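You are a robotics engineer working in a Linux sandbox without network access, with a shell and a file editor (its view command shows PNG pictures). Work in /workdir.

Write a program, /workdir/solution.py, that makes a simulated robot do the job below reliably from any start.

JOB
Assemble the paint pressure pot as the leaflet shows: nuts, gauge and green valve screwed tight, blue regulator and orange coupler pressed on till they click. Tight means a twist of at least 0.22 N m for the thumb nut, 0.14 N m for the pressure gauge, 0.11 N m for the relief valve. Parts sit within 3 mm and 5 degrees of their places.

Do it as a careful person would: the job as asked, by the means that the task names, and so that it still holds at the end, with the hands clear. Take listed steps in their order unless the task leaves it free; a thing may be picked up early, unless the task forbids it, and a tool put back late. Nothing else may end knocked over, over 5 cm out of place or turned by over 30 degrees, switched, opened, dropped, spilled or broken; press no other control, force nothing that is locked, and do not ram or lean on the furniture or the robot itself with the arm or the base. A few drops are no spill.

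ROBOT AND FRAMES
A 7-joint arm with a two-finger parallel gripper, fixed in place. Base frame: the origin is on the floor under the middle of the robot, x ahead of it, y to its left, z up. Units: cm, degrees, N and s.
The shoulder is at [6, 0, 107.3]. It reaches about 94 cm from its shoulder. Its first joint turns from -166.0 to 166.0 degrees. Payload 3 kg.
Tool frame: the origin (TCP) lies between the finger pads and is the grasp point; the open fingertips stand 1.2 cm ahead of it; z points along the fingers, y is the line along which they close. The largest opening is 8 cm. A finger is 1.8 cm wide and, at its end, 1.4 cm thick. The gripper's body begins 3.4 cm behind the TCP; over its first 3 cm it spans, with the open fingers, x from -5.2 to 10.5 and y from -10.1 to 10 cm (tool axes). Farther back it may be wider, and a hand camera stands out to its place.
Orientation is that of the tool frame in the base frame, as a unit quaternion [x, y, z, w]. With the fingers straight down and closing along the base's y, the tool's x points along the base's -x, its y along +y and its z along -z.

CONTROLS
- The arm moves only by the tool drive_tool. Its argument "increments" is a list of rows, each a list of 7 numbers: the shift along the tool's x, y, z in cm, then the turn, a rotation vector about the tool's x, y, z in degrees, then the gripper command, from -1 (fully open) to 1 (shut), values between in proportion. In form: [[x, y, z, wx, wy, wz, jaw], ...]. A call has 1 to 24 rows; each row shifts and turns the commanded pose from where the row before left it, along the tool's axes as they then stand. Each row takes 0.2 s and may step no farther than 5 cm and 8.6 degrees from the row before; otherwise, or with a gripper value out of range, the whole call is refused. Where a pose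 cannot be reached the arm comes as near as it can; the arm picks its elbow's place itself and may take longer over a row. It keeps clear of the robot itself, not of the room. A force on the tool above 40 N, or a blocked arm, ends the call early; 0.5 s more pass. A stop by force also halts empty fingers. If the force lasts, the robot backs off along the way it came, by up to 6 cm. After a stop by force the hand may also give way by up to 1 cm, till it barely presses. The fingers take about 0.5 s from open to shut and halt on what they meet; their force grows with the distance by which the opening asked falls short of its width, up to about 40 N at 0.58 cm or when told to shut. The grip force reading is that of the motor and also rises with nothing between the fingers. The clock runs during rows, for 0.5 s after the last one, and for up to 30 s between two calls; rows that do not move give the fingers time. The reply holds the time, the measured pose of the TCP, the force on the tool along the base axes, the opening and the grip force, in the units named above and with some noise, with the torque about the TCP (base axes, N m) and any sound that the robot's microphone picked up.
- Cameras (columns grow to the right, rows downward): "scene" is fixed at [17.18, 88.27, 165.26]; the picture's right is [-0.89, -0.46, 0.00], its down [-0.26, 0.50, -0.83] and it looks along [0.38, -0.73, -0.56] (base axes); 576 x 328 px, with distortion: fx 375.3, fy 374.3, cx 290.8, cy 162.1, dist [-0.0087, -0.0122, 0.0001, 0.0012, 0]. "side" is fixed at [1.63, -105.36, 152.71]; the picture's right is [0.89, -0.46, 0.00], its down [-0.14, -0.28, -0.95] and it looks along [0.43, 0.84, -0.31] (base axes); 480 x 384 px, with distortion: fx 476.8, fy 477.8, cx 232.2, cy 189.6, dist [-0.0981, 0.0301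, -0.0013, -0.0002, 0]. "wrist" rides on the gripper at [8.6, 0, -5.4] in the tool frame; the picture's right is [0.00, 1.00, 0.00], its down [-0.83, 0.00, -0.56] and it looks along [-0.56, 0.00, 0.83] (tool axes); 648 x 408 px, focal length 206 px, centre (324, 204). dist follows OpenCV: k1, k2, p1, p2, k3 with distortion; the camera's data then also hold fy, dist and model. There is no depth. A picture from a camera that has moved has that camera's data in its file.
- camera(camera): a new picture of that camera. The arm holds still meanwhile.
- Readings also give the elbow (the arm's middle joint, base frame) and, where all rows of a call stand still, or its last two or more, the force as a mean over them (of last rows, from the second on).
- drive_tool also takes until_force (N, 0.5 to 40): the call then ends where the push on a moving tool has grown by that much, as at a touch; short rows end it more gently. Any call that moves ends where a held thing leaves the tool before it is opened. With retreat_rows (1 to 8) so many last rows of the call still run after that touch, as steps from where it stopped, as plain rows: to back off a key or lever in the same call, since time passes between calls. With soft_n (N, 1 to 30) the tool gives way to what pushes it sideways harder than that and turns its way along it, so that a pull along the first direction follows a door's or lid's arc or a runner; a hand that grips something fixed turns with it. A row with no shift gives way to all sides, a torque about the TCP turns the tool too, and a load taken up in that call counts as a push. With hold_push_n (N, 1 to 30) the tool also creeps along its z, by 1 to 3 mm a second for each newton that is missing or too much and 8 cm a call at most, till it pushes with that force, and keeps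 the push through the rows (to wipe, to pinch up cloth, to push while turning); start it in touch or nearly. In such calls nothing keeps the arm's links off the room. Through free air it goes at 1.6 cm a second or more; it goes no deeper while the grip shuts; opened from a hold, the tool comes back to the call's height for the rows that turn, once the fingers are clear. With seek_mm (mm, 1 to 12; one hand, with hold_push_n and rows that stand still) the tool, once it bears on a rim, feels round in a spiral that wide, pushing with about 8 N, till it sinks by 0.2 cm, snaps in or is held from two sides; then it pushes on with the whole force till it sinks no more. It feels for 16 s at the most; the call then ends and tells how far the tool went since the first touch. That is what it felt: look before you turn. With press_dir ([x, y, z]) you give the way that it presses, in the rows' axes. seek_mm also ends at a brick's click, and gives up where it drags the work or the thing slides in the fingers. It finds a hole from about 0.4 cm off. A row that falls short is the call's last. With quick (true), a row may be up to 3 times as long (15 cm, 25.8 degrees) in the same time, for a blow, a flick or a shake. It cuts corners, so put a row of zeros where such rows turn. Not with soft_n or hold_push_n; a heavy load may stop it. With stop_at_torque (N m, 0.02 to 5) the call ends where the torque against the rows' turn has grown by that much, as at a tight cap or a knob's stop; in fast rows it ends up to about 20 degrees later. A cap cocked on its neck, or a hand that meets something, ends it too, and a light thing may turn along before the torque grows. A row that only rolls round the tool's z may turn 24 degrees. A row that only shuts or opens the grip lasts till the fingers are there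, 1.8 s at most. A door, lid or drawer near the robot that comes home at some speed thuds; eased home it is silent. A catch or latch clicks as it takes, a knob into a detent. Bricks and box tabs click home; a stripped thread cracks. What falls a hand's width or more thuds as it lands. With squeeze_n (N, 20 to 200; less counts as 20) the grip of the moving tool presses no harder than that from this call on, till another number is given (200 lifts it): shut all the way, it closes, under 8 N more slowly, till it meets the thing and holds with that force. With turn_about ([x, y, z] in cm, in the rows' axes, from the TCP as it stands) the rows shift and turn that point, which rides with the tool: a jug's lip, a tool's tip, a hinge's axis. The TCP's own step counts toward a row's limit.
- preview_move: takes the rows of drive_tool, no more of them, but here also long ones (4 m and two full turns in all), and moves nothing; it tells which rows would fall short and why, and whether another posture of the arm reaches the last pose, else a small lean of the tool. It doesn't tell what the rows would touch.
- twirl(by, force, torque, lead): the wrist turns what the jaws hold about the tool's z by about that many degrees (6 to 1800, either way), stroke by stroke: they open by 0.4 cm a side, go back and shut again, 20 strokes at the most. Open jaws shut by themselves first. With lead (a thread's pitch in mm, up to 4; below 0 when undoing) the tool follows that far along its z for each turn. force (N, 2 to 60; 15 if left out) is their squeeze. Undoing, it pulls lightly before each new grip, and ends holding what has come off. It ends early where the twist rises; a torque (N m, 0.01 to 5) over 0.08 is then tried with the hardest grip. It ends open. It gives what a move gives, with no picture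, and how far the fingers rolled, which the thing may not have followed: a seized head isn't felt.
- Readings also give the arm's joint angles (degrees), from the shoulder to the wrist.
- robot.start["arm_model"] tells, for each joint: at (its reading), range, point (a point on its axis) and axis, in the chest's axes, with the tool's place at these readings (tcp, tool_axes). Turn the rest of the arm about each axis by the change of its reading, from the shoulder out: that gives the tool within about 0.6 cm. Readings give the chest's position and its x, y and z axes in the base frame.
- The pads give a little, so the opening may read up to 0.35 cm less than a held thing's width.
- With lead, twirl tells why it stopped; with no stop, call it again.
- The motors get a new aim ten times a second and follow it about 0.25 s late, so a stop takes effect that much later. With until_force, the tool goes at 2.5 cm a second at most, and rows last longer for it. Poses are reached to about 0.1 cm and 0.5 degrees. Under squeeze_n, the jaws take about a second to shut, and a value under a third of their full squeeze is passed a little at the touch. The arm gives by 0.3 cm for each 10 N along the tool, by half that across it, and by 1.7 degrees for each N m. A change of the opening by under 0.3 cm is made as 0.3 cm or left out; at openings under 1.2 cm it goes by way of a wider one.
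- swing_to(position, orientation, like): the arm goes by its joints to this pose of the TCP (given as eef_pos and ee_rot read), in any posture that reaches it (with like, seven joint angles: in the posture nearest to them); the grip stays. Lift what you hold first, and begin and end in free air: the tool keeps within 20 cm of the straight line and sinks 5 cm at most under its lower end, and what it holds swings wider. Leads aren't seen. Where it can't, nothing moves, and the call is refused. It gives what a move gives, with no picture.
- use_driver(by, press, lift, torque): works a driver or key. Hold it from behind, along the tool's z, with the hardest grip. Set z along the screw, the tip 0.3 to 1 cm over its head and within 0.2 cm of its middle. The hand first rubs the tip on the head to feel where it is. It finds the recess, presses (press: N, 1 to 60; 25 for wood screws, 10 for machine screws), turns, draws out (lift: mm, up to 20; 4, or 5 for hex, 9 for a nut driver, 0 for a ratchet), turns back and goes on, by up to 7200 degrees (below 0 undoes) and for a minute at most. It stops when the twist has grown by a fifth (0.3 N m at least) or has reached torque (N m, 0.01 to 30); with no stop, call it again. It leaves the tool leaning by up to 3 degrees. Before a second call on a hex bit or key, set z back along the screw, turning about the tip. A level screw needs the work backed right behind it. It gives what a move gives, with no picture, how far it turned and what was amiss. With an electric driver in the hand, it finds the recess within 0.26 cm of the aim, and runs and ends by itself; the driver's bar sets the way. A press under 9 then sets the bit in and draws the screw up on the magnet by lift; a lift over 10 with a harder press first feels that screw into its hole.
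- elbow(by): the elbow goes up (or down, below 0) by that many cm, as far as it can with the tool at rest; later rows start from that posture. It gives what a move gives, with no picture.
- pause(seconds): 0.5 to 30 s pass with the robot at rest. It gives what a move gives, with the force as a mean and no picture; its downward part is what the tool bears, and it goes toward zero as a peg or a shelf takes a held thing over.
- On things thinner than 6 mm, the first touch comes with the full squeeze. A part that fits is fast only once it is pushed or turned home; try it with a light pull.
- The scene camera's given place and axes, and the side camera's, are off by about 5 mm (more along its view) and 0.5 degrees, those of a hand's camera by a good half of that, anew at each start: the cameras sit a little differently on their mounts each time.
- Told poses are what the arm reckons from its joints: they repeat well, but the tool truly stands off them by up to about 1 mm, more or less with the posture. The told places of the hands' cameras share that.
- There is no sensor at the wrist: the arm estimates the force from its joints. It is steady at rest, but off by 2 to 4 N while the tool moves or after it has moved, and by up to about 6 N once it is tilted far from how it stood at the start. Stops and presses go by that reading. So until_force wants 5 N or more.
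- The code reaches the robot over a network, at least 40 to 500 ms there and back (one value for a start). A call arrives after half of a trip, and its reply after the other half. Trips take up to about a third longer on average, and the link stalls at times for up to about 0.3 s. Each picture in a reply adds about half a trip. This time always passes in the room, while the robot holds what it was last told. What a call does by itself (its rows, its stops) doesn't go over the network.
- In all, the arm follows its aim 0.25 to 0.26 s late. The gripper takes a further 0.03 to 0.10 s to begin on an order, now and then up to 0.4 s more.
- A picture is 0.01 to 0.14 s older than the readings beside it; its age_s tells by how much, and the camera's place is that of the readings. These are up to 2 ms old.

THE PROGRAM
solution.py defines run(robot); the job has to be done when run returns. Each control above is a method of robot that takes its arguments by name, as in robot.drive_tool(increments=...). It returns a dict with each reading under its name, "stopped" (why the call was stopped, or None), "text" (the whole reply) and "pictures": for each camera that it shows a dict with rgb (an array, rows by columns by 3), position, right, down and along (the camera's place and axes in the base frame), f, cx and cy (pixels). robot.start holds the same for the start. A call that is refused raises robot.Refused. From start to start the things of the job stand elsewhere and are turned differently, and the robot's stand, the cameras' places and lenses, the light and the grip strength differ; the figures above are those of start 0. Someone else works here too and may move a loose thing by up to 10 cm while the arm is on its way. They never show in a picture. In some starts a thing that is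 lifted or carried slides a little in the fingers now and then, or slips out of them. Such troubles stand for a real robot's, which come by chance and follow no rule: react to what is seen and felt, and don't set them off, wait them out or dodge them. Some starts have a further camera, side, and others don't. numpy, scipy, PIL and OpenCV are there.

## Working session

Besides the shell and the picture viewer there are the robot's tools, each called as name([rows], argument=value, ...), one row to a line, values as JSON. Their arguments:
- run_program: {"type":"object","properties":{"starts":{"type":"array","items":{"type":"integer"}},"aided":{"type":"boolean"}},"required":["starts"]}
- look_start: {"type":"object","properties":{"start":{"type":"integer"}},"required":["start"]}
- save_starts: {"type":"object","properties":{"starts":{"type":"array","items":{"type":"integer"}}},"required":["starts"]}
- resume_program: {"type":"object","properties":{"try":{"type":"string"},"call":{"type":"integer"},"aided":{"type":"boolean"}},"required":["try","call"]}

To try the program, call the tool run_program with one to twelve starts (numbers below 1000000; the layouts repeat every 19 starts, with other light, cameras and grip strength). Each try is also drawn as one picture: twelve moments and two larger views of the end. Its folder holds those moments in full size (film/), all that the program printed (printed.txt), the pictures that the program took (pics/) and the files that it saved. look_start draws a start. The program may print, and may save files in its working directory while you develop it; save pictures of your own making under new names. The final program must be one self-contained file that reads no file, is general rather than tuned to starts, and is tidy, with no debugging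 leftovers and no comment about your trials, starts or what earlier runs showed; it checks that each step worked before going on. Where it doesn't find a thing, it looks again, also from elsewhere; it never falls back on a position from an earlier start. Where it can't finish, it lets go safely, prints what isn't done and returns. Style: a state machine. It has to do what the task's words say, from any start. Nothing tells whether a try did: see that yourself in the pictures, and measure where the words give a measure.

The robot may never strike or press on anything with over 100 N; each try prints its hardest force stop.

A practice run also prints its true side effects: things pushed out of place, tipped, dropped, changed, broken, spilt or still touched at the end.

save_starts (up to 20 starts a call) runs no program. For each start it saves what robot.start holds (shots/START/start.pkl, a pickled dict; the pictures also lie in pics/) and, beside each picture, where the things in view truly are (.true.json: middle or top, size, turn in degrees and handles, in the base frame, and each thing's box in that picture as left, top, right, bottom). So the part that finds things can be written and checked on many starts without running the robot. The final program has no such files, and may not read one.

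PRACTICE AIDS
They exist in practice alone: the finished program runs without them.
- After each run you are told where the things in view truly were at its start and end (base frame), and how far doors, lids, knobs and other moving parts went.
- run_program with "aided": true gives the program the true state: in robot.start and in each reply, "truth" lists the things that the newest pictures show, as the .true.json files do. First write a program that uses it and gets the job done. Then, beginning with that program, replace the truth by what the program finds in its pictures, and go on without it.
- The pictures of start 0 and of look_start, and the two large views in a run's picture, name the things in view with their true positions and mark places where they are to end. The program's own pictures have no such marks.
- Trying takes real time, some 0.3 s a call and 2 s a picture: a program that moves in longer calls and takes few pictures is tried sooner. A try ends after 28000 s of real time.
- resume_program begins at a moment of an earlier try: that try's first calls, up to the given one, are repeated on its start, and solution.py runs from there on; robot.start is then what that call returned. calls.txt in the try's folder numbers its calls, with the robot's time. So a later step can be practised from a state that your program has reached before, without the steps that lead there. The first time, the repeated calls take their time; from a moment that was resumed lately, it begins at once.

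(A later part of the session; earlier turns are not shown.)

View /workdir/v/a.png

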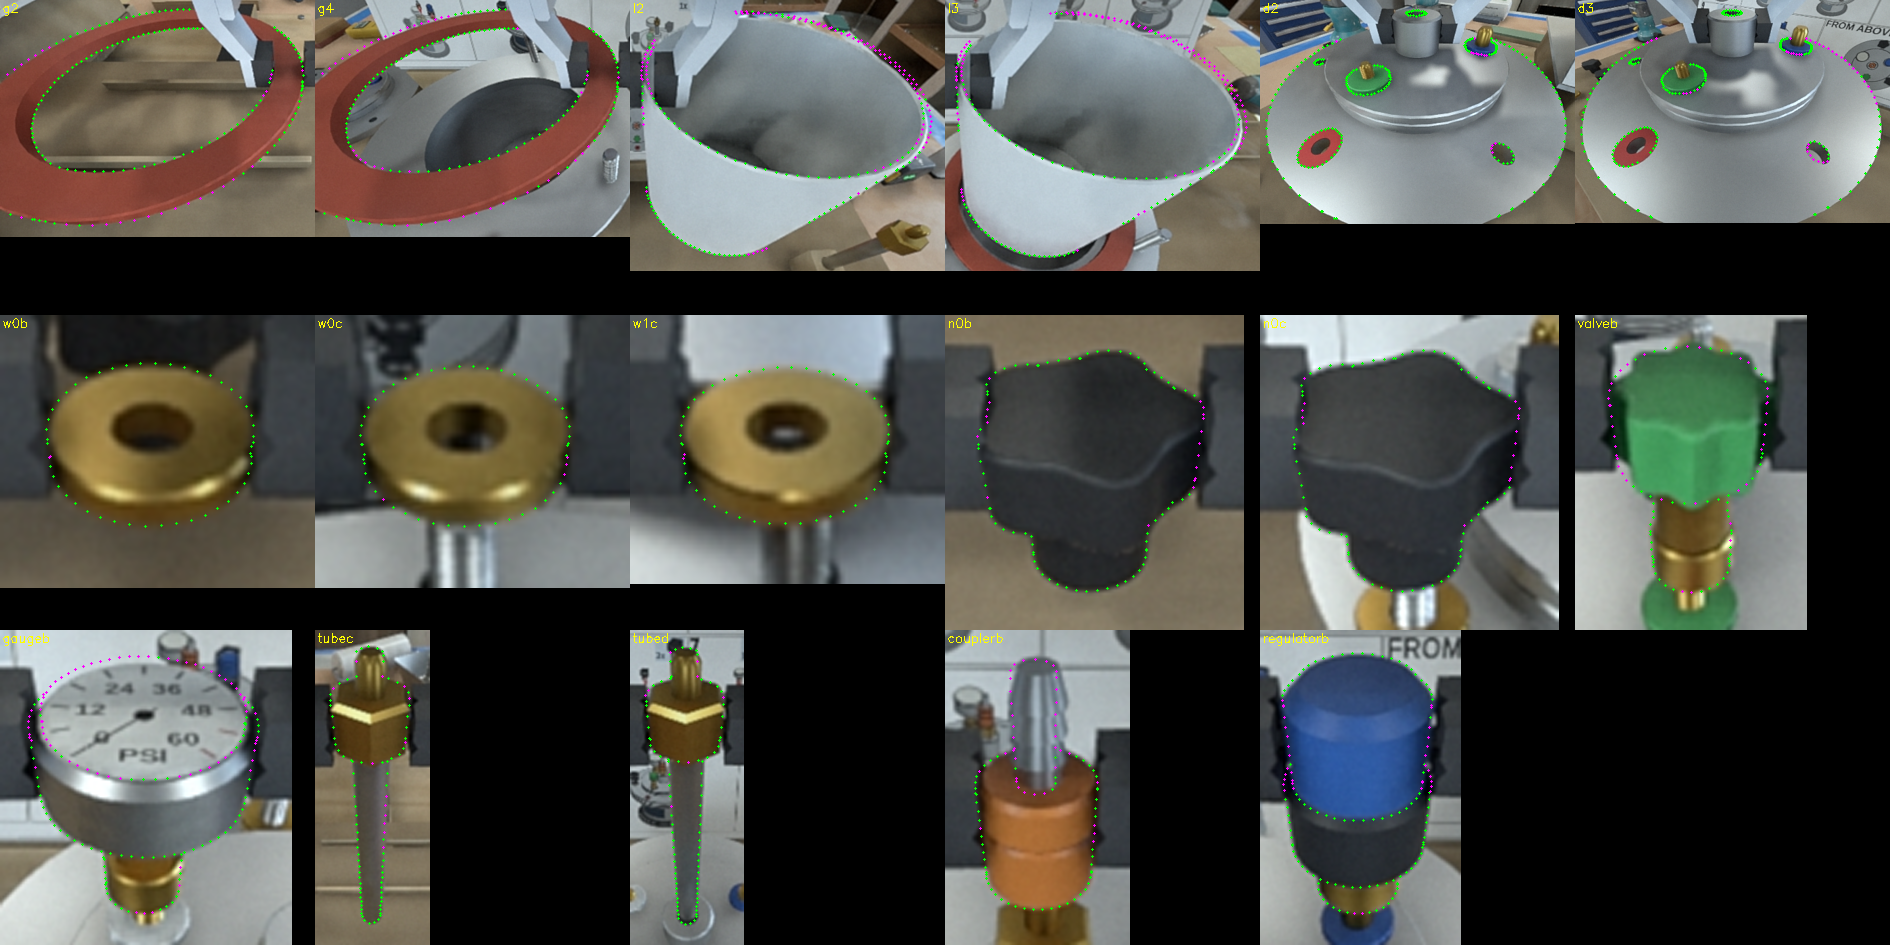

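```bash
cd /workdir && cat src/10_geometry.py src/20_shapes.py
```

```text
"""Assemble the paint pressure pot, guided by the wrist camera and by touch.

Every part is modelled as a few coloured cylinders. Those models are fitted to the edges in the
pictures (on the board, in the hand and on the pot) and also keep the hand clear of obstacles.
Units are cm, degrees and N; a pose is a 4 x 4 matrix.
"""
import math
from collections import namedtuple
from dataclasses import dataclass

import cv2
import numpy as np
from scipy.spatial.transform import Rotation

UP = np.array([0.0, 0.0, 1.0])


# ---------------------------------------------------------------- poses

def rotation(vector):
    """Rotation matrix for a rotation vector in degrees."""
    return cv2.Rodrigues(np.radians(np.asarray(vector, float)))[0]


def rotation_vector(matrix):
    return Rotation.from_matrix(matrix).as_rotvec(degrees=True)


def pose(position=(0, 0, 0), axes=None):
    result = np.eye(4)
    result[:3, 3] = position
    if axes is not None:
        result[:3, :3] = axes
    return result


def spin(angle):
    return rotation((0, 0, angle))


def inverse(frame):
    return pose(-frame[:3, 3] @ frame[:3, :3], frame[:3, :3].T)


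def carried(frame, points):
    """Points given in a frame, in the coordinates of that frame's parent."""
    return np.asarray(points, float) @ frame[:3, :3].T + frame[:3, 3]


def shifted(frame, shift):
    return pose(frame[:3, 3] + shift, frame[:3, :3])


def polar(radius, angle, height=0.0):
    return np.array([radius * math.cos(math.radians(angle)), radius * math.sin(math.radians(angle)), height])


def bearing(vector):
    return math.degrees(math.atan2(vector[1], vector[0]))


def tilt(frame):
    return math.degrees(math.acos(np.clip(frame[2, 2], -1, 1)))


def levelled(frame):
    return pose(frame[:3, 3], spin(bearing((frame[0, 0] + frame[1, 1], frame[1, 0] - frame[0, 1]))))


def wrapped(angle, period=360.0):
    return (angle + period / 2) % period - period / 2


def apart(first, second):
    """Level distance between two poses."""
    return float(np.linalg.norm(first[:2, 3] - second[:2, 3]))


# ---------------------------------------------------------------- shapes

RED, ORANGE, BRASS, GREEN, BLUE, BLACK, STEEL, WHITE, SHADE = range(9)
MIRROR = 9      # takes on the colour of its surroundings
UNKNOWN = -1    # hides what is behind it, but is not looked for


def solid(colour, radius, low, high, bore=0.0, at=(0, 0)):
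    return [(at[0], at[1], radius, bore, low, high, colour)]


def circle_of(angles, distance, colour, radius, low, high):
    return sum((solid(colour, radius, low, high, at=polar(distance, angle)) for angle in angles), [])


class Shape:
    """A body made of cylinders and tubes that stand along its own z axis."""

    def __init__(self, solids):
        self.solids = list(solids)
        table = np.array(self.solids, float)
        self.centre, self.radius, self.bore = table[:, :2], table[:, 2], table[:, 3]
        self.low, self.high, self.colour = table[:, 4], table[:, 5], table[:, 6].astype(int)
        self.extent = (np.linalg.norm(self.centre, axis=1) + self.radius).max()
        self.height = self.high.max()

    def cast(self, eye, rays):
        """For each ray from the eye, how far it goes till it meets a solid, and which one that is."""
        start = eye[:2] - self.centre
        square = np.maximum((rays[:, :2] ** 2).sum(1), 1e-12)[:, None]
        nearest = -(rays[:, :2] @ start.T) / square
        miss = (start ** 2).sum(1) / square - nearest ** 2
        outer, inner = self.radius ** 2 / square - miss, self.bore ** 2 / square - miss
        chord, hole = np.sqrt(np.maximum(outer, 0)), np.sqrt(np.maximum(inner, 0))
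        climb = np.where(np.abs(rays[:, 2:]) < 1e-9, 1e-9, rays[:, 2:])
        at_low, at_high = (self.low - eye[2]) / climb, (self.high - eye[2]) / climb
        enter = np.maximum(np.minimum(at_low, at_high), nearest - chord)
        enter = np.where(np.abs(enter - nearest) < hole, nearest + hole, enter)
        leave = np.minimum(np.maximum(at_low, at_high), nearest + chord)
        depth = np.where((outer > 0) & (enter < leave) & (enter > 0), enter, np.inf)
        index = depth.argmin(1)
        return depth[np.arange(len(rays)), index], index

    def contour(self, eye, spacing):
        """Points and tangents on the rims and on the sides as seen from the eye, with their solids."""
        pieces = []
        for index, (x, y, outer, bore, low, high, colour) in enumerate(self.solids):
            if colour == UNKNOWN:
                continue
            for radius in (outer, bore) if bore else (outer,):
                count = int(np.clip(2 * math.pi * radius / spacing, 10, 110))
                angles = np.arange(count) * 2 * math.pi / count
                cos, sin, zero = np.cos(angles), np.sin(angles), np.zeros(count)
                for height in (low, high) if high - low > 0.03 else (high,):
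                    pieces.append([x + radius * cos, y + radius * sin, zero + height, -sin, cos, zero, zero + index])
            distance = math.hypot(eye[0] - x, eye[1] - y)
            count = min(int((high - low) / spacing), 24)
            if distance > outer and count:
                heights, zero = low + (np.arange(count) + 0.5) / count * (high - low), np.zeros(count)
                for side in (-1, 1):
                    angle = math.atan2(eye[1] - y, eye[0] - x) + side * math.acos(outer / distance)
                    pieces.append([zero + x + outer * math.cos(angle), zero + y + outer * math.sin(angle),
                                   heights, zero, zero, zero + 1, zero + index])
        table = np.hstack(pieces).T
        return table[:, :3], table[:, 3:6], table[:, 6].astype(int)

    def distance(self, points):
        """How far each point is from the body; below zero inside it."""
        radial = np.linalg.norm(points[:, None, :2] - self.centre, axis=2)
        across = np.maximum(radial - self.radius, np.where(self.bore > 0, self.bore - radial, -np.inf))
        along = np.maximum(self.low - points[:, 2:], points[:, 2:] - self.high)
        outside = np.hypot(np.maximum(across, 0), np.maximum(along, 0))
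        return (outside + np.minimum(np.maximum(across, along), 0)).min(1)

    def skin(self, spacing=1.5):
        """Points spread over the outside of the body."""
        points = []
        for x, y, radius, _, low, high, _ in self.solids:
            for height in np.linspace(low, high, 2 + int((high - low) / spacing)):
                points += [polar(radius, angle, height) + (x, y, 0)
                           for angle in np.linspace(0, 360, 6 + int(2 * math.pi * radius / spacing), endpoint=False)]
        return np.array(points)

# The pot's frame lies in the middle of its flange, with x away from the red pin.
# A part's frame lies in the middle of its foot.
STUDS, PIN, STUD_CIRCLE = (0, 120, 240), 180, 8.1
GREEN_PORT, WHITE_PORT, BLUE_PORT, PORT_CIRCLE = 180, 60, 300, 4.7
POT_HEIGHT, LID_SEAT = 9.2, 0.6

POT = Shape(solid(STEEL, 9.55, -0.1, 0, bore=5.56) + solid(SHADE, 5.56, -0.02, -0.01)
            + solid(UNKNOWN, 9.54, -1.0, -0.1) + solid(UNKNOWN, 6.5, -POT_HEIGHT, -1.0)
            + circle_of(STUDS, STUD_CIRCLE, UNKNOWN, 0.4, 0, 2.8) + circle_of([PIN], STUD_CIRCLE, RED, 0.28, 0, 1.7))
GASKET = Shape(solid(RED, 7.53, 0, 0.6, bore=5.88))
LINER = Shape(solid(WHITE, 5.46, 0.4, 9.38) + solid(WHITE, 5.1, 0, 0.4) + solid(SHADE, 5.25, 9.38, 9.39))
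CLOSED_LID = Shape(solid(STEEL, 9.59, 0.7, 0.8) + solid(UNKNOWN, 9.58, 0, 0.7) + solid(UNKNOWN, 6.3, 0.8, 2.3)
                   + solid(UNKNOWN, 1.55, 2.3, 4.6) + solid(SHADE, 0.62, 4.6, 4.61)
                   + circle_of([PIN], STUD_CIRCLE, RED, 0.88, 0.8, 0.82)
                   + circle_of([GREEN_PORT], PORT_CIRCLE, GREEN, 1.1, 2.3, 2.54)
                   + circle_of([BLUE_PORT], PORT_CIRCLE, BLUE, 1.08, 2.3, 2.54)
                   + circle_of([WHITE_PORT], PORT_CIRCLE, UNKNOWN, 1.1, 2.3, 2.54)
                   + circle_of([GREEN_PORT, WHITE_PORT], PORT_CIRCLE, UNKNOWN, 0.32, 2.54, 3.4)
                   + circle_of([BLUE_PORT], PORT_CIRCLE, UNKNOWN, 0.5, 2.54, 3.7))
LID = Shape(CLOSED_LID.solids + circle_of(STUDS, STUD_CIRCLE, SHADE, 0.44, 0.8, 0.81))
WASHER = Shape(solid(BRASS, 1.08, 0.05, 0.4))
NUT = Shape(solid(BLACK, 1.38, 1.46, 2.65) + circle_of(range(0, 360, 72), 1.1, BLACK, 0.56, 1.46, 2.65)
            + solid(BLACK, 0.97, 0.06, 1.46))
VALVE = Shape(solid(GREEN, 1.21, 2.75, 3.88) + solid(BRASS, 0.78, 0, 1.0) + solid(BRASS, 0.68, 1.0, 2.75))
GAUGE = Shape(solid(WHITE, 1.76, 4.2, 4.42) + solid(MIRROR, 2.0, 2.8, 4.18)
              + solid(BRASS, 0.87, 0, 1.0) + solid(BRASS, 0.7, 1.0, 2.8))
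TUBE = Shape(solid(BRASS, 1.05, 11.92, 13.25) + solid(BRASS, 0.33, 13.25, 14.3) + solid(MIRROR, 0.55, 0, 11.92))
COUPLER = Shape(solid(ORANGE, 1.0, 0.07, 1.93) + solid(STEEL, 0.32, 1.93, 3.6))
REGULATOR = Shape(solid(BLUE, 1.39, 3.25, 5.02) + solid(BLUE, 1.1, 5.02, 5.3) + solid(BLACK, 1.58, 1.55, 3.25)
                  + solid(BRASS, 1.06, 0.04, 1.55))
```

```bash
cd /workdir && cat src/30_vision.py && cat dev/lib.py dev/data.py
```

```text
# ---------------------------------------------------------------- the hand's own shape

def box(xs, ys, zs):
    return [(x, y, z) for x in xs for y in ys for z in zs]


def finger_points(gap, side):
    """Points on one finger in the tool frame, from its tip to the gripper's body."""
    points = []
    for z, inner, outer, half in ((1.2, 0, 1.4, 0.9), (0.3, 0, 1.4, 0.9), (-0.7, 0, 1.5, 0.9),
                                  (-2.0, 0.4, 1.9, 1.1), (-3.4, 0.8, 2.3, 1.3)):
        points += box((-half, 0, half), side * (gap / 2 + np.array([inner, (inner + outer) / 2, outer])), [z])
    return np.array(points)


HAND_BODY = np.array(
    box((-2, 0, 2), np.linspace(-10.1, 10.1, 13), (-3.4, -6, -9)) + box((-5.2, -3.5), (-1.5, 0, 1.5), (-4.5, -8))
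    + box((7.5, 9.3, 11.1), (-1.8, 0, 1.8), (-4.4, -6.2, -8)) + box((4, 6), (-1.5, 1.5), (-7,))
    + [polar(5.5, angle, z) for angle in range(0, 360, 30) for z in (-11, -16, -22)])


# ---------------------------------------------------------------- pictures

def ramp(value, low, high):
    return np.clip((value - low) / (high - low), 0, 1)


def likeness(rgb, colour):
    """How much each pixel looks like one of the named colours, from 0 to 1."""
    hue, sat, value = cv2.split(cv2.cvtColor(np.maximum(rgb, 1), cv2.COLOR_RGB2HSV))

    def near(centre, inner, outer):
        return ramp(np.abs(wrapped(hue - centre)), outer, inner)

    if colour == RED:
        return ramp(sat, 0.38, 0.52) * near(5, 9, 14)
    if colour == ORANGE:
        return ramp(sat, 0.45, 0.6) * near(23, 6, 10)
    if colour == BRASS:
        return ramp(sat + 0.02 * np.clip(hue - 32, 0, 18), 0.45, 0.62) * near(42, 14, 20)
    if colour == GREEN:
        return ramp(sat, 0.18, 0.35) * near(125, 30, 55)
    if colour == BLUE:
        return ramp(sat, 0.25, 0.42) * near(221, 15, 30)
    if colour == BLACK:
        return ramp(value, 95, 55) * ramp(sat * value, 28, 14)
    if colour == STEEL:
        return ramp(sat, 0.33, 0.15) * ramp(value, 55, 90)
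    if colour == WHITE:
        return 0.5 * ramp(sat, 0.33, 0.15) * ramp(value, 40, 70) + 0.5 * ramp(rgb[..., 2], 90, 200)
    if colour == SHADE:
        return -1.6 * np.log(rgb[..., 2].clip(5) / 255)
    return np.zeros_like(value)


class Camera:
    """What is learnt about the wrist camera: its seat on the hand and its colour cast."""

    def __init__(self, picture, tool):
        self.mount = inverse(tool) @ self.told(picture)
        self.correction = np.eye(4)
        self.gains = np.ones(3, np.float32)

    @staticmethod
    def told(picture):
        axes = np.array([picture['right'], picture['down'], picture['along']], float).T
        return pose(picture['position'], Rotation.from_matrix(axes).as_matrix())


Edges = namedtuple('Edges', 'points normals pixels weights solids')


class Sight:
    """One picture of the wrist camera."""

    def __init__(self, camera, picture, gap):
        self.camera, self.gap = camera, gap
        self.told = camera.told(picture)
        self.tool = self.told @ inverse(camera.mount)
        self.focal = picture['f']
        self.middle = np.array([picture['cx'], picture['cy']]) - 0.5
        self.rgb = cv2.GaussianBlur(np.asarray(picture['rgb'], np.float32) * camera.gains, (0, 0), 0.7)
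        self.size = np.array(self.rgb.shape[1::-1])
        self.fingers = np.zeros(self.rgb.shape[:2], np.uint8)
        for side in (-1, 1):
            corners = self.project(carried(self.tool, finger_points(gap, side)))
            cv2.fillConvexPoly(self.fingers, cv2.convexHull(corners.round().astype(np.int32)), 1)
        self.fingers = cv2.dilate(self.fingers, np.ones((9, 9), np.uint8))
        self.last_row = self.project(carried(self.tool, [(2, 0, -3.4)]))[0, 1] - 12

    @property
    def frame(self):
        return self.told @ self.camera.correction

    def project(self, points):
        local = carried(inverse(self.frame), points)
        return local[..., :2] / np.maximum(local[..., 2:], 1e-3) * self.focal + self.middle

    def rays(self, pixels):
        local = np.column_stack([(pixels - self.middle) / self.focal, np.ones(len(pixels))])
        return local / np.linalg.norm(local, axis=1)[:, None] @ self.frame[:3, :3].T

    def sample(self, pixels):
        pixels = pixels.astype(np.float32)
        return cv2.remap(self.rgb, pixels[..., 0], pixels[..., 1], cv2.INTER_CUBIC, borderMode=cv2.BORDER_REPLICATE)

    def shows(self, points):
        """Which points are inside the picture and not behind the hand."""
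        pixels = self.project(points)
        inside = ((pixels > 3) & (pixels < self.size - 4)).all(-1) & (pixels[..., 1] < self.last_row)
        index = np.clip(pixels, 0, self.size - 1).astype(int)
        local = carried(inverse(self.tool), points)
        in_front = (np.abs(local[..., 1]) < self.gap / 2 + 0.15) | (local[..., 0] > 1.4)
        return inside & (in_front | (self.fingers[index[..., 1], index[..., 0]] == 0))

    def plan(self, centre, half, step):
        """The picture laid on a level plane round a point: colours, what is seen, and the grid's points."""
        ticks = np.arange(-half, half + step / 2, step)
        grid = np.stack(np.broadcast_arrays(centre[0] + ticks[:, None], centre[1] + ticks, centre[2]), -1)
        return self.sample(self.project(grid)), self.shows(grid), grid

    def scan(self, bodies, pixels):
        """Depth and colour of the nearest of the modelled bodies at each pixel."""
        eye, rays = self.frame[:3, 3], self.rays(pixels)
        depth, colour = np.full(len(rays), np.inf), np.full(len(rays), UNKNOWN)
        for shape, frame in bodies:
            far, index = shape.cast(carried(inverse(frame), eye), rays @ frame[:3, :3])
            colour = np.where(far < depth, shape.colour[index], colour)
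            depth = np.minimum(far, depth)
        return depth, colour

    def outline(self, shape, frame, others):
        """Where the shape should show a change of colour: points, image normals and the colours on both sides."""
        eye = self.frame[:3, 3]
        local, tangents, solids = shape.contour(
            carried(inverse(frame), eye), 3 * np.linalg.norm(frame[:3, 3] - eye) / self.focal)
        keep = self.shows(carried(frame, local))
        local, tangents, solids = local[keep], tangents[keep], solids[keep]
        points, own = carried(frame, local), shape.colour[solids]
        pixels = self.project(points)
        normals = (self.project(carried(frame, local + 0.01 * tangents)) - pixels) @ [[0, -1], [1, 0]]
        normals /= np.linalg.norm(normals, axis=1)[:, None] + 1e-12
        bodies = [(shape, frame), *others]
        (depth_a, side_a), (depth_b, side_b) = (self.scan(bodies, pixels + way * 0.4 * normals) for way in (-1, 1))
        lead = np.linalg.norm(points - eye, axis=1)
        own_depth = np.where(side_a == own, depth_a, depth_b)
        keep = (((side_a == own) != (side_b == own)) & (np.minimum(depth_a, depth_b) > lead - 0.7)
                & (own_depth < lead + 0.7))
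        normals[side_b == own] *= -1
        return points[keep], normals[keep], own[keep], np.where(side_a == own, side_b, side_a)[keep], solids[keep]

    def edges(self, shape, frame, others, span):
        """Search up to span pixels to both sides of the outline for the change of colour it calls for."""
        points, normals, own, other, solids = self.outline(shape, frame, others)
        pixels, weights = self.project(points), np.zeros(len(points))
        offsets = np.arange(-span - 2, span + 2.1, 0.5)
        for inner, outer in set(zip(own, other)):
            rows = np.flatnonzero((own == inner) & (other == outer))
            profile = self.sample(pixels[rows, None] + offsets[:, None] * normals[rows, None])
            match = -likeness(profile, SHADE) if outer == SHADE else likeness(profile, inner)
            slope = np.linalg.norm(profile[:, 4:-2] - profile[:, 2:-4], axis=2)
            step = np.clip(match[:, :-6] - match[:, 6:], 0, 1) if inner != MIRROR else 0.25 + 0 * slope
            merit = step * slope * (1 - 0.5 * (offsets[3:-3] / (span + 1)) ** 2)
            line, peak = np.arange(len(rows)), merit[:, 1:-1].argmax(1) + 1
            before, top, after = (slope[line, peak + k] for k in (-1, 0, 1))
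            nudge = np.clip(0.25 * (after - before) / np.maximum(2 * top - before - after, 1e-3), -0.5, 0.5)
            pixels[rows] += (offsets[peak + 3] + nudge)[:, None] * normals[rows]
            weights[rows] = ramp(step[line, peak], 0.12, 0.4) * (top > 3)
        return Edges(points, normals, pixels, weights, solids)


Fit = namedtuple('Fit', 'frame support count')


def fit(sights, shape, frame, leeway, others=(), spans=(8, 4, 2), about=None, camera_leeway=(0,) * 6):
    """Move a shape till its outline lies on the edges in the sights.

    leeway tells how far it may be off: along and round the axes of the pose `about`. The support
    is the share of the visible outline that has an edge on it, count the length of that outline.
    """
    about = pose(carried(frame, (0, 0, shape.height / 2))) if about is None else about
    camera, leeway = sights[0].camera, np.array([*leeway, *camera_leeway], float)
    start, start_correction, change = frame, camera.correction, np.zeros(12)
    support = count = 0
    for span in spans:
        found = [(sight, sight.edges(shape, frame, others, span)) for sight in sights]
        found = [(sight, edges, carried(inverse(frame), edges.points)) for sight, edges in found]
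        weights = np.concatenate([edges.weights for _, edges, _ in found])
        telling = np.concatenate([shape.colour[edges.solids] != MIRROR for _, edges, _ in found])
        count = int(telling.sum())
        if weights[telling].sum() < 5:
            return Fit(frame, 0.0, count)
        for _ in range(4):
            errors, slopes = (np.concatenate(part) for part in zip(*(
                edge_errors(sight, edges, carried(frame, local), about) for sight, edges, local in found)))
            trust = weights / (1 + (errors / (0.3 * span)) ** 2) ** 2 * min(1, 25 * len(sights) / count) / 0.3 ** 2
            slopes = slopes * leeway
            change -= np.linalg.solve(slopes.T @ (trust[:, None] * slopes) + np.eye(12), slopes.T @ (trust * errors) + change)
            moves = change * leeway
            frame = about @ pose(moves[:3], rotation(moves[3:6])) @ inverse(about) @ start
            camera.correction = start_correction @ pose(moves[6:9], rotation(moves[9:]))
        support = float(np.mean(((weights > 0.2) & (np.abs(errors) < 1.3))[telling]))
    return Fit(frame, support, count)


def edge_errors(sight, edges, points, about):
    """Distances in pixels from the outline to its edges, and how moves of body and camera change them."""
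    eye = sight.frame
    local = carried(inverse(eye), points)
    errors = ((sight.project(points) - edges.pixels) * edges.normals).sum(1)
    pull = np.column_stack([edges.normals, -(edges.normals * local[:, :2]).sum(1) / local[:, 2]])
    pull *= sight.focal / local[:, 2:]
    along = pull @ eye[:3, :3].T @ about[:3, :3]
    lever = carried(inverse(about), points)
    return errors, np.hstack([along, np.radians(np.cross(lever, along)), -pull, -np.radians(np.cross(local, pull))])

import glob,pickle,sys,time,os
for _f in sorted(glob.glob('/workdir/src/[0-8]*.py')): exec(compile(open(_f).read(),_f,'exec'))
np.set_printoptions(precision=3,suppress=True,linewidth=170)
def load(f): return pickle.load(open(f,'rb'))
def cam_of(files):
    Ms=[]
    for f in files:
        d=load(f); Ms.append(Camera(d['pictures']['wrist'],pose(*d['pose'][:2])).mount)
    c=Camera(d['pictures']['wrist'],pose(*d['pose'][:2])); c.mount=pose(np.median([m[:3,3] for m in Ms],0),Rotation.from_matrix([m[:3,:3] for m in Ms]).mean().as_matrix()); return c
def sight(cam,f):
    d=load(f); s=Sight(cam,d['pictures']['wrist'],d['pose'][2]); s.truth=d.get('truth',[]); s.name=f; s.raw=d['pictures']['wrist']['rgb']; return s
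def overlay(s,items,crop=None,k=3,mask=False,size=None):
    pts=np.vstack([s.project(carried(fr,sh.skin())) for sh,fr,_ in items]) if crop is None else None
    if crop is None:
        lo=np.clip(pts.min(0)-12,0,s.size-20); hi=np.clip(pts.max(0)+12,lo+20,s.size); crop=(*lo.astype(int),*hi.astype(int))
    l,t,r,b=crop
    if size: k=size/max(r-l,b-t)
    im=cv2.resize(np.ascontiguousarray(s.raw[t:b,l:r,::-1]),None,fx=k,fy=k,interpolation=cv2.INTER_CUBIC)
    P=lambda u:tuple(int(v) for v in ((u-(l,t)+0.5)*k).round())
    for sh,fr,oth in items:
        e=s.edges(sh,fr,oth,2); u=s.project(e.points); err=np.abs(((u-e.pixels)*e.normals).sum(1))
        for a,w,x in zip(u,e.weights,err): cv2.circle(im,P(a),1,(0,255,0) if w>0.2 and x<1.3 else (255,0,255),-1)
    if mask:
        m=s.fingers.copy(); m[int(s.last_row):]=1
        for c in cv2.findContours(m,cv2.RETR_LIST,cv2.CHAIN_APPROX_SIMPLE)[0]: cv2.polylines(im,[np.array([P(p[0]) for p in c])],True,(0,255,255))
    return np.ascontiguousarray(im[::-1,::-1])
def grid(ims,cols,out,labels=None):
    H=max(i.shape[0] for i in ims); W=max(i.shape[1] for i in ims); M=np.zeros((H*((len(ims)+cols-1)//cols),W*cols,3),np.uint8)
    for n,i in enumerate(ims):
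        y,x=n//cols*H,n%cols*W; M[y:y+i.shape[0],x:x+i.shape[1]]=i
        if labels: cv2.putText(M,labels[n],(x+2,y+12),0,0.42,(0,255,255))
    cv2.imwrite('/workdir/v/'+out,M)
exec(open('/workdir/dev/lib.py').read())
LAY={'gasket':(GASKET,[(14.5,-33.8,.8)]),'liner':(LINER,[(3.5,-19.5,0)]),'lid':(LID,[(12,31.5,0)]),'washer':(WASHER,[(-9,y,.7) for y in(23,30,37)]),'nut':(NUT,[(-3,y,0) for y in(22.8,29.8,36.8)]),
 'valve':(VALVE,[(-8.5,-25,0)]),'gauge':(GAUGE,[(-8.5,-31.5,0)]),'tube':(TUBE,[(0,-32.5,0)]),'coupler':(COUPLER,[(-8.5,-19,0)]),'regulator':(REGULATOR,[(-8.5,-38.5,0)])}
def start015(st):
    r=f'/workdir/runs/015_start{st}/'; cam=cam_of(glob.glob(r+'c?.pkl')); P,by=load(r+'board.pkl')
    S=[sight(cam,r+f'c{k}.pkl') for k in range(4)]
    f=fit(S,POT,pose(P+[0,0,9.2],spin(by)),(2,2,2,0,0,10),spans=(8,3,2,2),camera_leeway=(.3,.3,.3,.4,.4,.4))
    return cam,f.frame,S,r
def start0():
    fs=[f'/workdir/runs/006_start0/pot{k}.pkl' for k in range(16)]; cam=cam_of(fs); S=[sight(cam,f) for f in fs]
    f=fit(S,POT,pose((60.5,11.5,106.8)),(2,2,2,0,0,10),spans=(8,3,2,2),camera_leeway=(.3,.3,.3,.4,.4,.4)); return cam,f.frame,S
ST=(20,22,25,27,29,30,34,36)
```

```bash
cd /workdir; cat dev/base.py; cat dev/t_cal.py; cat dev/t_hand.py
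```

```text
import numpy as np, cv2, math, pickle, time
from scipy.spatial.transform import Rotation as Rot

def Rz(a): return Rot.from_euler('z', a, degrees=True).as_matrix()
def Ry(a): return Rot.from_euler('y', a, degrees=True).as_matrix()
def Rx(a): return Rot.from_euler('x', a, degrees=True).as_matrix()
DOWN = np.diag([-1.0, 1.0, -1.0])
def down(yaw, pitch=0): return Rz(yaw) @ Ry(-pitch) @ DOWN
CAM_P = np.array([8.6, 0, -5.4]); CAM_A = np.array([-0.5627, 0, 0.8266])

class Arm:
    def __init__(s, robot):
        s.r = robot; s.jaw = -1.0; s.log=[]; s.take(robot.start)
    def take(s, rep):
        s.rep = rep
        s.p = np.array(rep['eef_pos'], float); s.R = Rot.from_quat(rep['ee_rot']).as_matrix()
        s.f = np.array(rep['contact_force']); s.gap = rep['finger_gap']
        return rep
    def rows(s, p, R, step=4.5, turn=8.0, jaw=None, p0=None, R0=None):
        p0 = s.p if p0 is None else p0; R0 = s.R if R0 is None else R0
        jaw = s.jaw if jaw is None else jaw
        rv = Rot.from_matrix(R0.T @ R).as_rotvec(degrees=True)
        n = max(1, math.ceil(np.linalg.norm(p - p0) / step), math.ceil(np.linalg.norm(rv) / turn))
        out = []; Rk = R0
        for k in range(n):
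            out.append([*map(float, Rk.T @ (p - p0) / n), *map(float, rv / n), float(jaw)])
            Rk = Rk @ Rot.from_rotvec(rv / n, degrees=True).as_matrix()
        return out
    def drive(s, rows, **kw):
        for i in range(0, len(rows), 24):
            rep = s.take(s.r.drive_tool(increments=rows[i:i + 24], **kw))
            if rep['stopped']: break
        return rep
    def move(s, p, R=None, step=4.5, jaw=None, **kw):
        if jaw is not None: s.jaw = jaw
        R = s.R if R is None else R
        rep = s.drive(s.rows(np.array(p, float), R, step), **kw)
        e = s.p - p
        print('move', np.round(p,2), 'err', e.round(2), round(np.degrees(Rot.from_matrix(R.T@s.R).magnitude()),2), 'F', s.f, 'M', rep['moment'], 'gap', s.gap, rep['grip_force'], 't', rep['t'], rep['stopped'] or '', list(rep.get('pictures') or []), rep.get('sound',''))
        return rep
    def grip(s, gap, **kw):
        s.jaw = float(np.clip(1 - gap / 4, -1, 1))
        rep = s.drive([[0,0,0,0,0,0,s.jaw]], **kw)
        print('grip', gap, '->', s.gap, rep['grip_force'], s.p, s.f, rep['t'], rep['stopped'] or '')
        return rep
    def shot(s, name, cam='wrist'):
        rep = s.r.camera(camera=cam); rep["pose"]=(s.p,s.R,s.gap)
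        pickle.dump(rep, open(f'{name}.pkl', 'wb'))
        cv2.imwrite(f'{name}.png', rep['pictures'][cam]['rgb'][..., ::-1])
        return rep['pictures'][cam]
    def view(s, target, R, dist):
        return np.array(target, float) - R @ (CAM_P + CAM_A * dist)
    def tr(s, name):
        L=[t for t in s.rep.get('truth',[]) if name in t['name']]
        for t in L: print('   TRUE', t['name'], t['centre'], 'yaw', t['yaw'], 'tilt', t['tilt'], t['foot_top_z'])
        return L
    def fine(s, p, R=None, tol=0.04, n=5):
        R = s.R if R is None else R
        for i in range(n):
            s.drive(s.rows(np.array(p,float), R, 1.5))
            e = s.p - p
            if np.hypot(e[0], e[1]) < tol and abs(e[2]) < 0.1: break
        print('fine', np.round(p,2), i, e.round(2), Rot.from_matrix(s.R@R.T).as_rotvec(degrees=True).round(2), s.f)
    def extra(s):
        std=('stopped','text','t','eef_pos','ee_rot','contact_force','moment','finger_gap','grip_force','joint angles','elbow',"joints allow a turn about the tool's z of",'chest position','chest axes','truth','pictures')
        print('   ', s.p, s.f, s.rep['moment'], s.gap, s.rep['grip_force'], s.rep['t'], s.rep['stopped'], [l for l in s.rep['text'].split('\n') if l.split(':')[0] not in std])
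OFF=np.array([0.06,-0.085,-0.04])
def begin(robot):
    if 'eef_pos' not in robot.start: robot.start.update(robot.pause(seconds=0.5))
    a=Arm(robot); a.jaw=float(np.clip(1-a.gap/4,-1,1)) if a.rep['grip_force']<5 else 1.0
    return a
pot=np.array([60.5,11.5,106.8])+OFF
def ring(r,ang,z=0): return np.array([r*np.cos(np.radians(ang)),r*np.sin(np.radians(ang)),z])
def near(a,name,p):
    L=[t for t in a.rep.get('truth',[]) if name in t['name']]
    if not L: print('   none'); return None
    t=min(L,key=lambda t:np.linalg.norm(np.array(t['centre'])-p)); print('   TRUE',t['name'],t['centre'],'yaw',t['yaw'],'tilt',t['tilt'],t['foot_top_z']); return np.array(t['centre'])
exec(open('/workdir/dev/lib.py').read())
ims=[];K={}
for st in (20,22,25,27,29,30,34,36):
    r=f'/workdir/runs/015_start{st}/'; cam=cam_of(glob.glob(r+'c?.pkl')); P,by=load(r+'board.pkl')
    S=[sight(cam,r+f'c{k}.pkl') for k in range(4)]; T=time.time()
    f=fit(S,POT,pose(P+[0.3,-0.2,9.5],spin(by+2)),(2,2,2,0,0,10),spans=(12,6,3,2,2),camera_leeway=(.3,.3,.3,.4,.4,.4)); T=time.time()-T
    K[st]=(cam,f.frame)
    print(st,f.frame[:3,3]-P-[0,0,9.2],round(bearing(f.frame[:,0])-by,2),round(f.support,2),f.count,cam.correction[:3,3],rotation_vector(cam.correction[:3,:3]),round(T,2))
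    print('    ',[ (lambda g:(g.frame[:3,3]-f.frame[:3,3]).round(2).tolist()+[round(bearing(g.frame[:,0])-bearing(f.frame[:,0]),2)])(fit([s],POT,f.frame,(2,2,2,0,0,10),spans=(2,2))) for s in S])
    if st==25: ims+=[overlay(s,[(POT,f.frame,())],crop=(0,0,648,408),k=1.5,mask=True) for s in S]
pickle.dump({k:(c.mount,c.correction,f) for k,(c,f) in K.items()},open('/workdir/dev/cal015.pkl','wb'))
grid(ims,2,'a.png')
exec(open('/workdir/dev/data.py').read())
cam,pot,S=start0(); print(pot[:3,3],cam.correction[:3,3],rotation_vector(cam.correction[:3,:3]))
R='/workdir/runs/'
T=[('008_start0/g2',GASKET,'gasket',.3),('008_start0/g4',GASKET,'gasket',.3),('008_start0/l2',LINER,'liner',4.7),('008_start0/l3',LINER,'liner',4.7),('009_start0/d2',LID,'pot lid',2.3),('009_start0/d3',LID,'pot lid',2.3),
('010_start0/w0b',WASHER,'washer',.2),('010_start0/w0c',WASHER,'washer',.2),('010_start0/w1c',WASHER,'washer',.2),('011_start0/n0b',NUT,'nut',1.35),('011_start0/n0c',NUT,'nut',1.35),('014_start0/valveb',VALVE,'valve',2),('014_start0/gaugeb',GAUGE,'gauge',2.2),
('016_start0/tubec',TUBE,'tube',7.2),('016_start0/tubed',TUBE,'tube',7.2),('016_start0/couplerb',COUPLER,'coupler',1.8),('016_start0/regulatorb',REGULATOR,'regul',2.65)]
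ims=[];lab=[]
for f,sh,name,h in T:
    s=sight(cam,R+f+'.pkl'); t=min((t for t in s.truth if name in t['name']),key=lambda t:np.linalg.norm(np.array(t['centre'])-s.tool[:3,3]))
    fr=pose(np.array(t['centre'])+[.06,-.085,-h-.04],spin(t['yaw']+90-(18 if sh is NUT else 0))); big=sh.extent>4
    if sh is NUT: fr=shifted(fr,fr[:3,0]*0+spin(t['yaw']+90)@[0,.15,0])
    about=pose(s.tool[:3,3],spin(bearing(-s.tool[:3,0]))); out=''
    for d in ((0,0,0),(0,0,.4)):
        g=fit([s],sh,shifted(fr,d),(.3,.2,.4,3,3,4) if big else (.1,.1,.4,.7,2.5,8),spans=(12,6,3,2),about=about)
        out+=f' | {(g.frame[:3,3]-fr[:3,3]).round(2)} {rotation_vector(g.frame[:3,:3]@fr[:3,:3].T).round(1)} {g.support:.2f}'
    print(f,g.count,out); ims.append(overlay(s,[(sh,g.frame,())],size=315)); lab.append(f[11:])
grid(ims,6,'a.png',lab)
```

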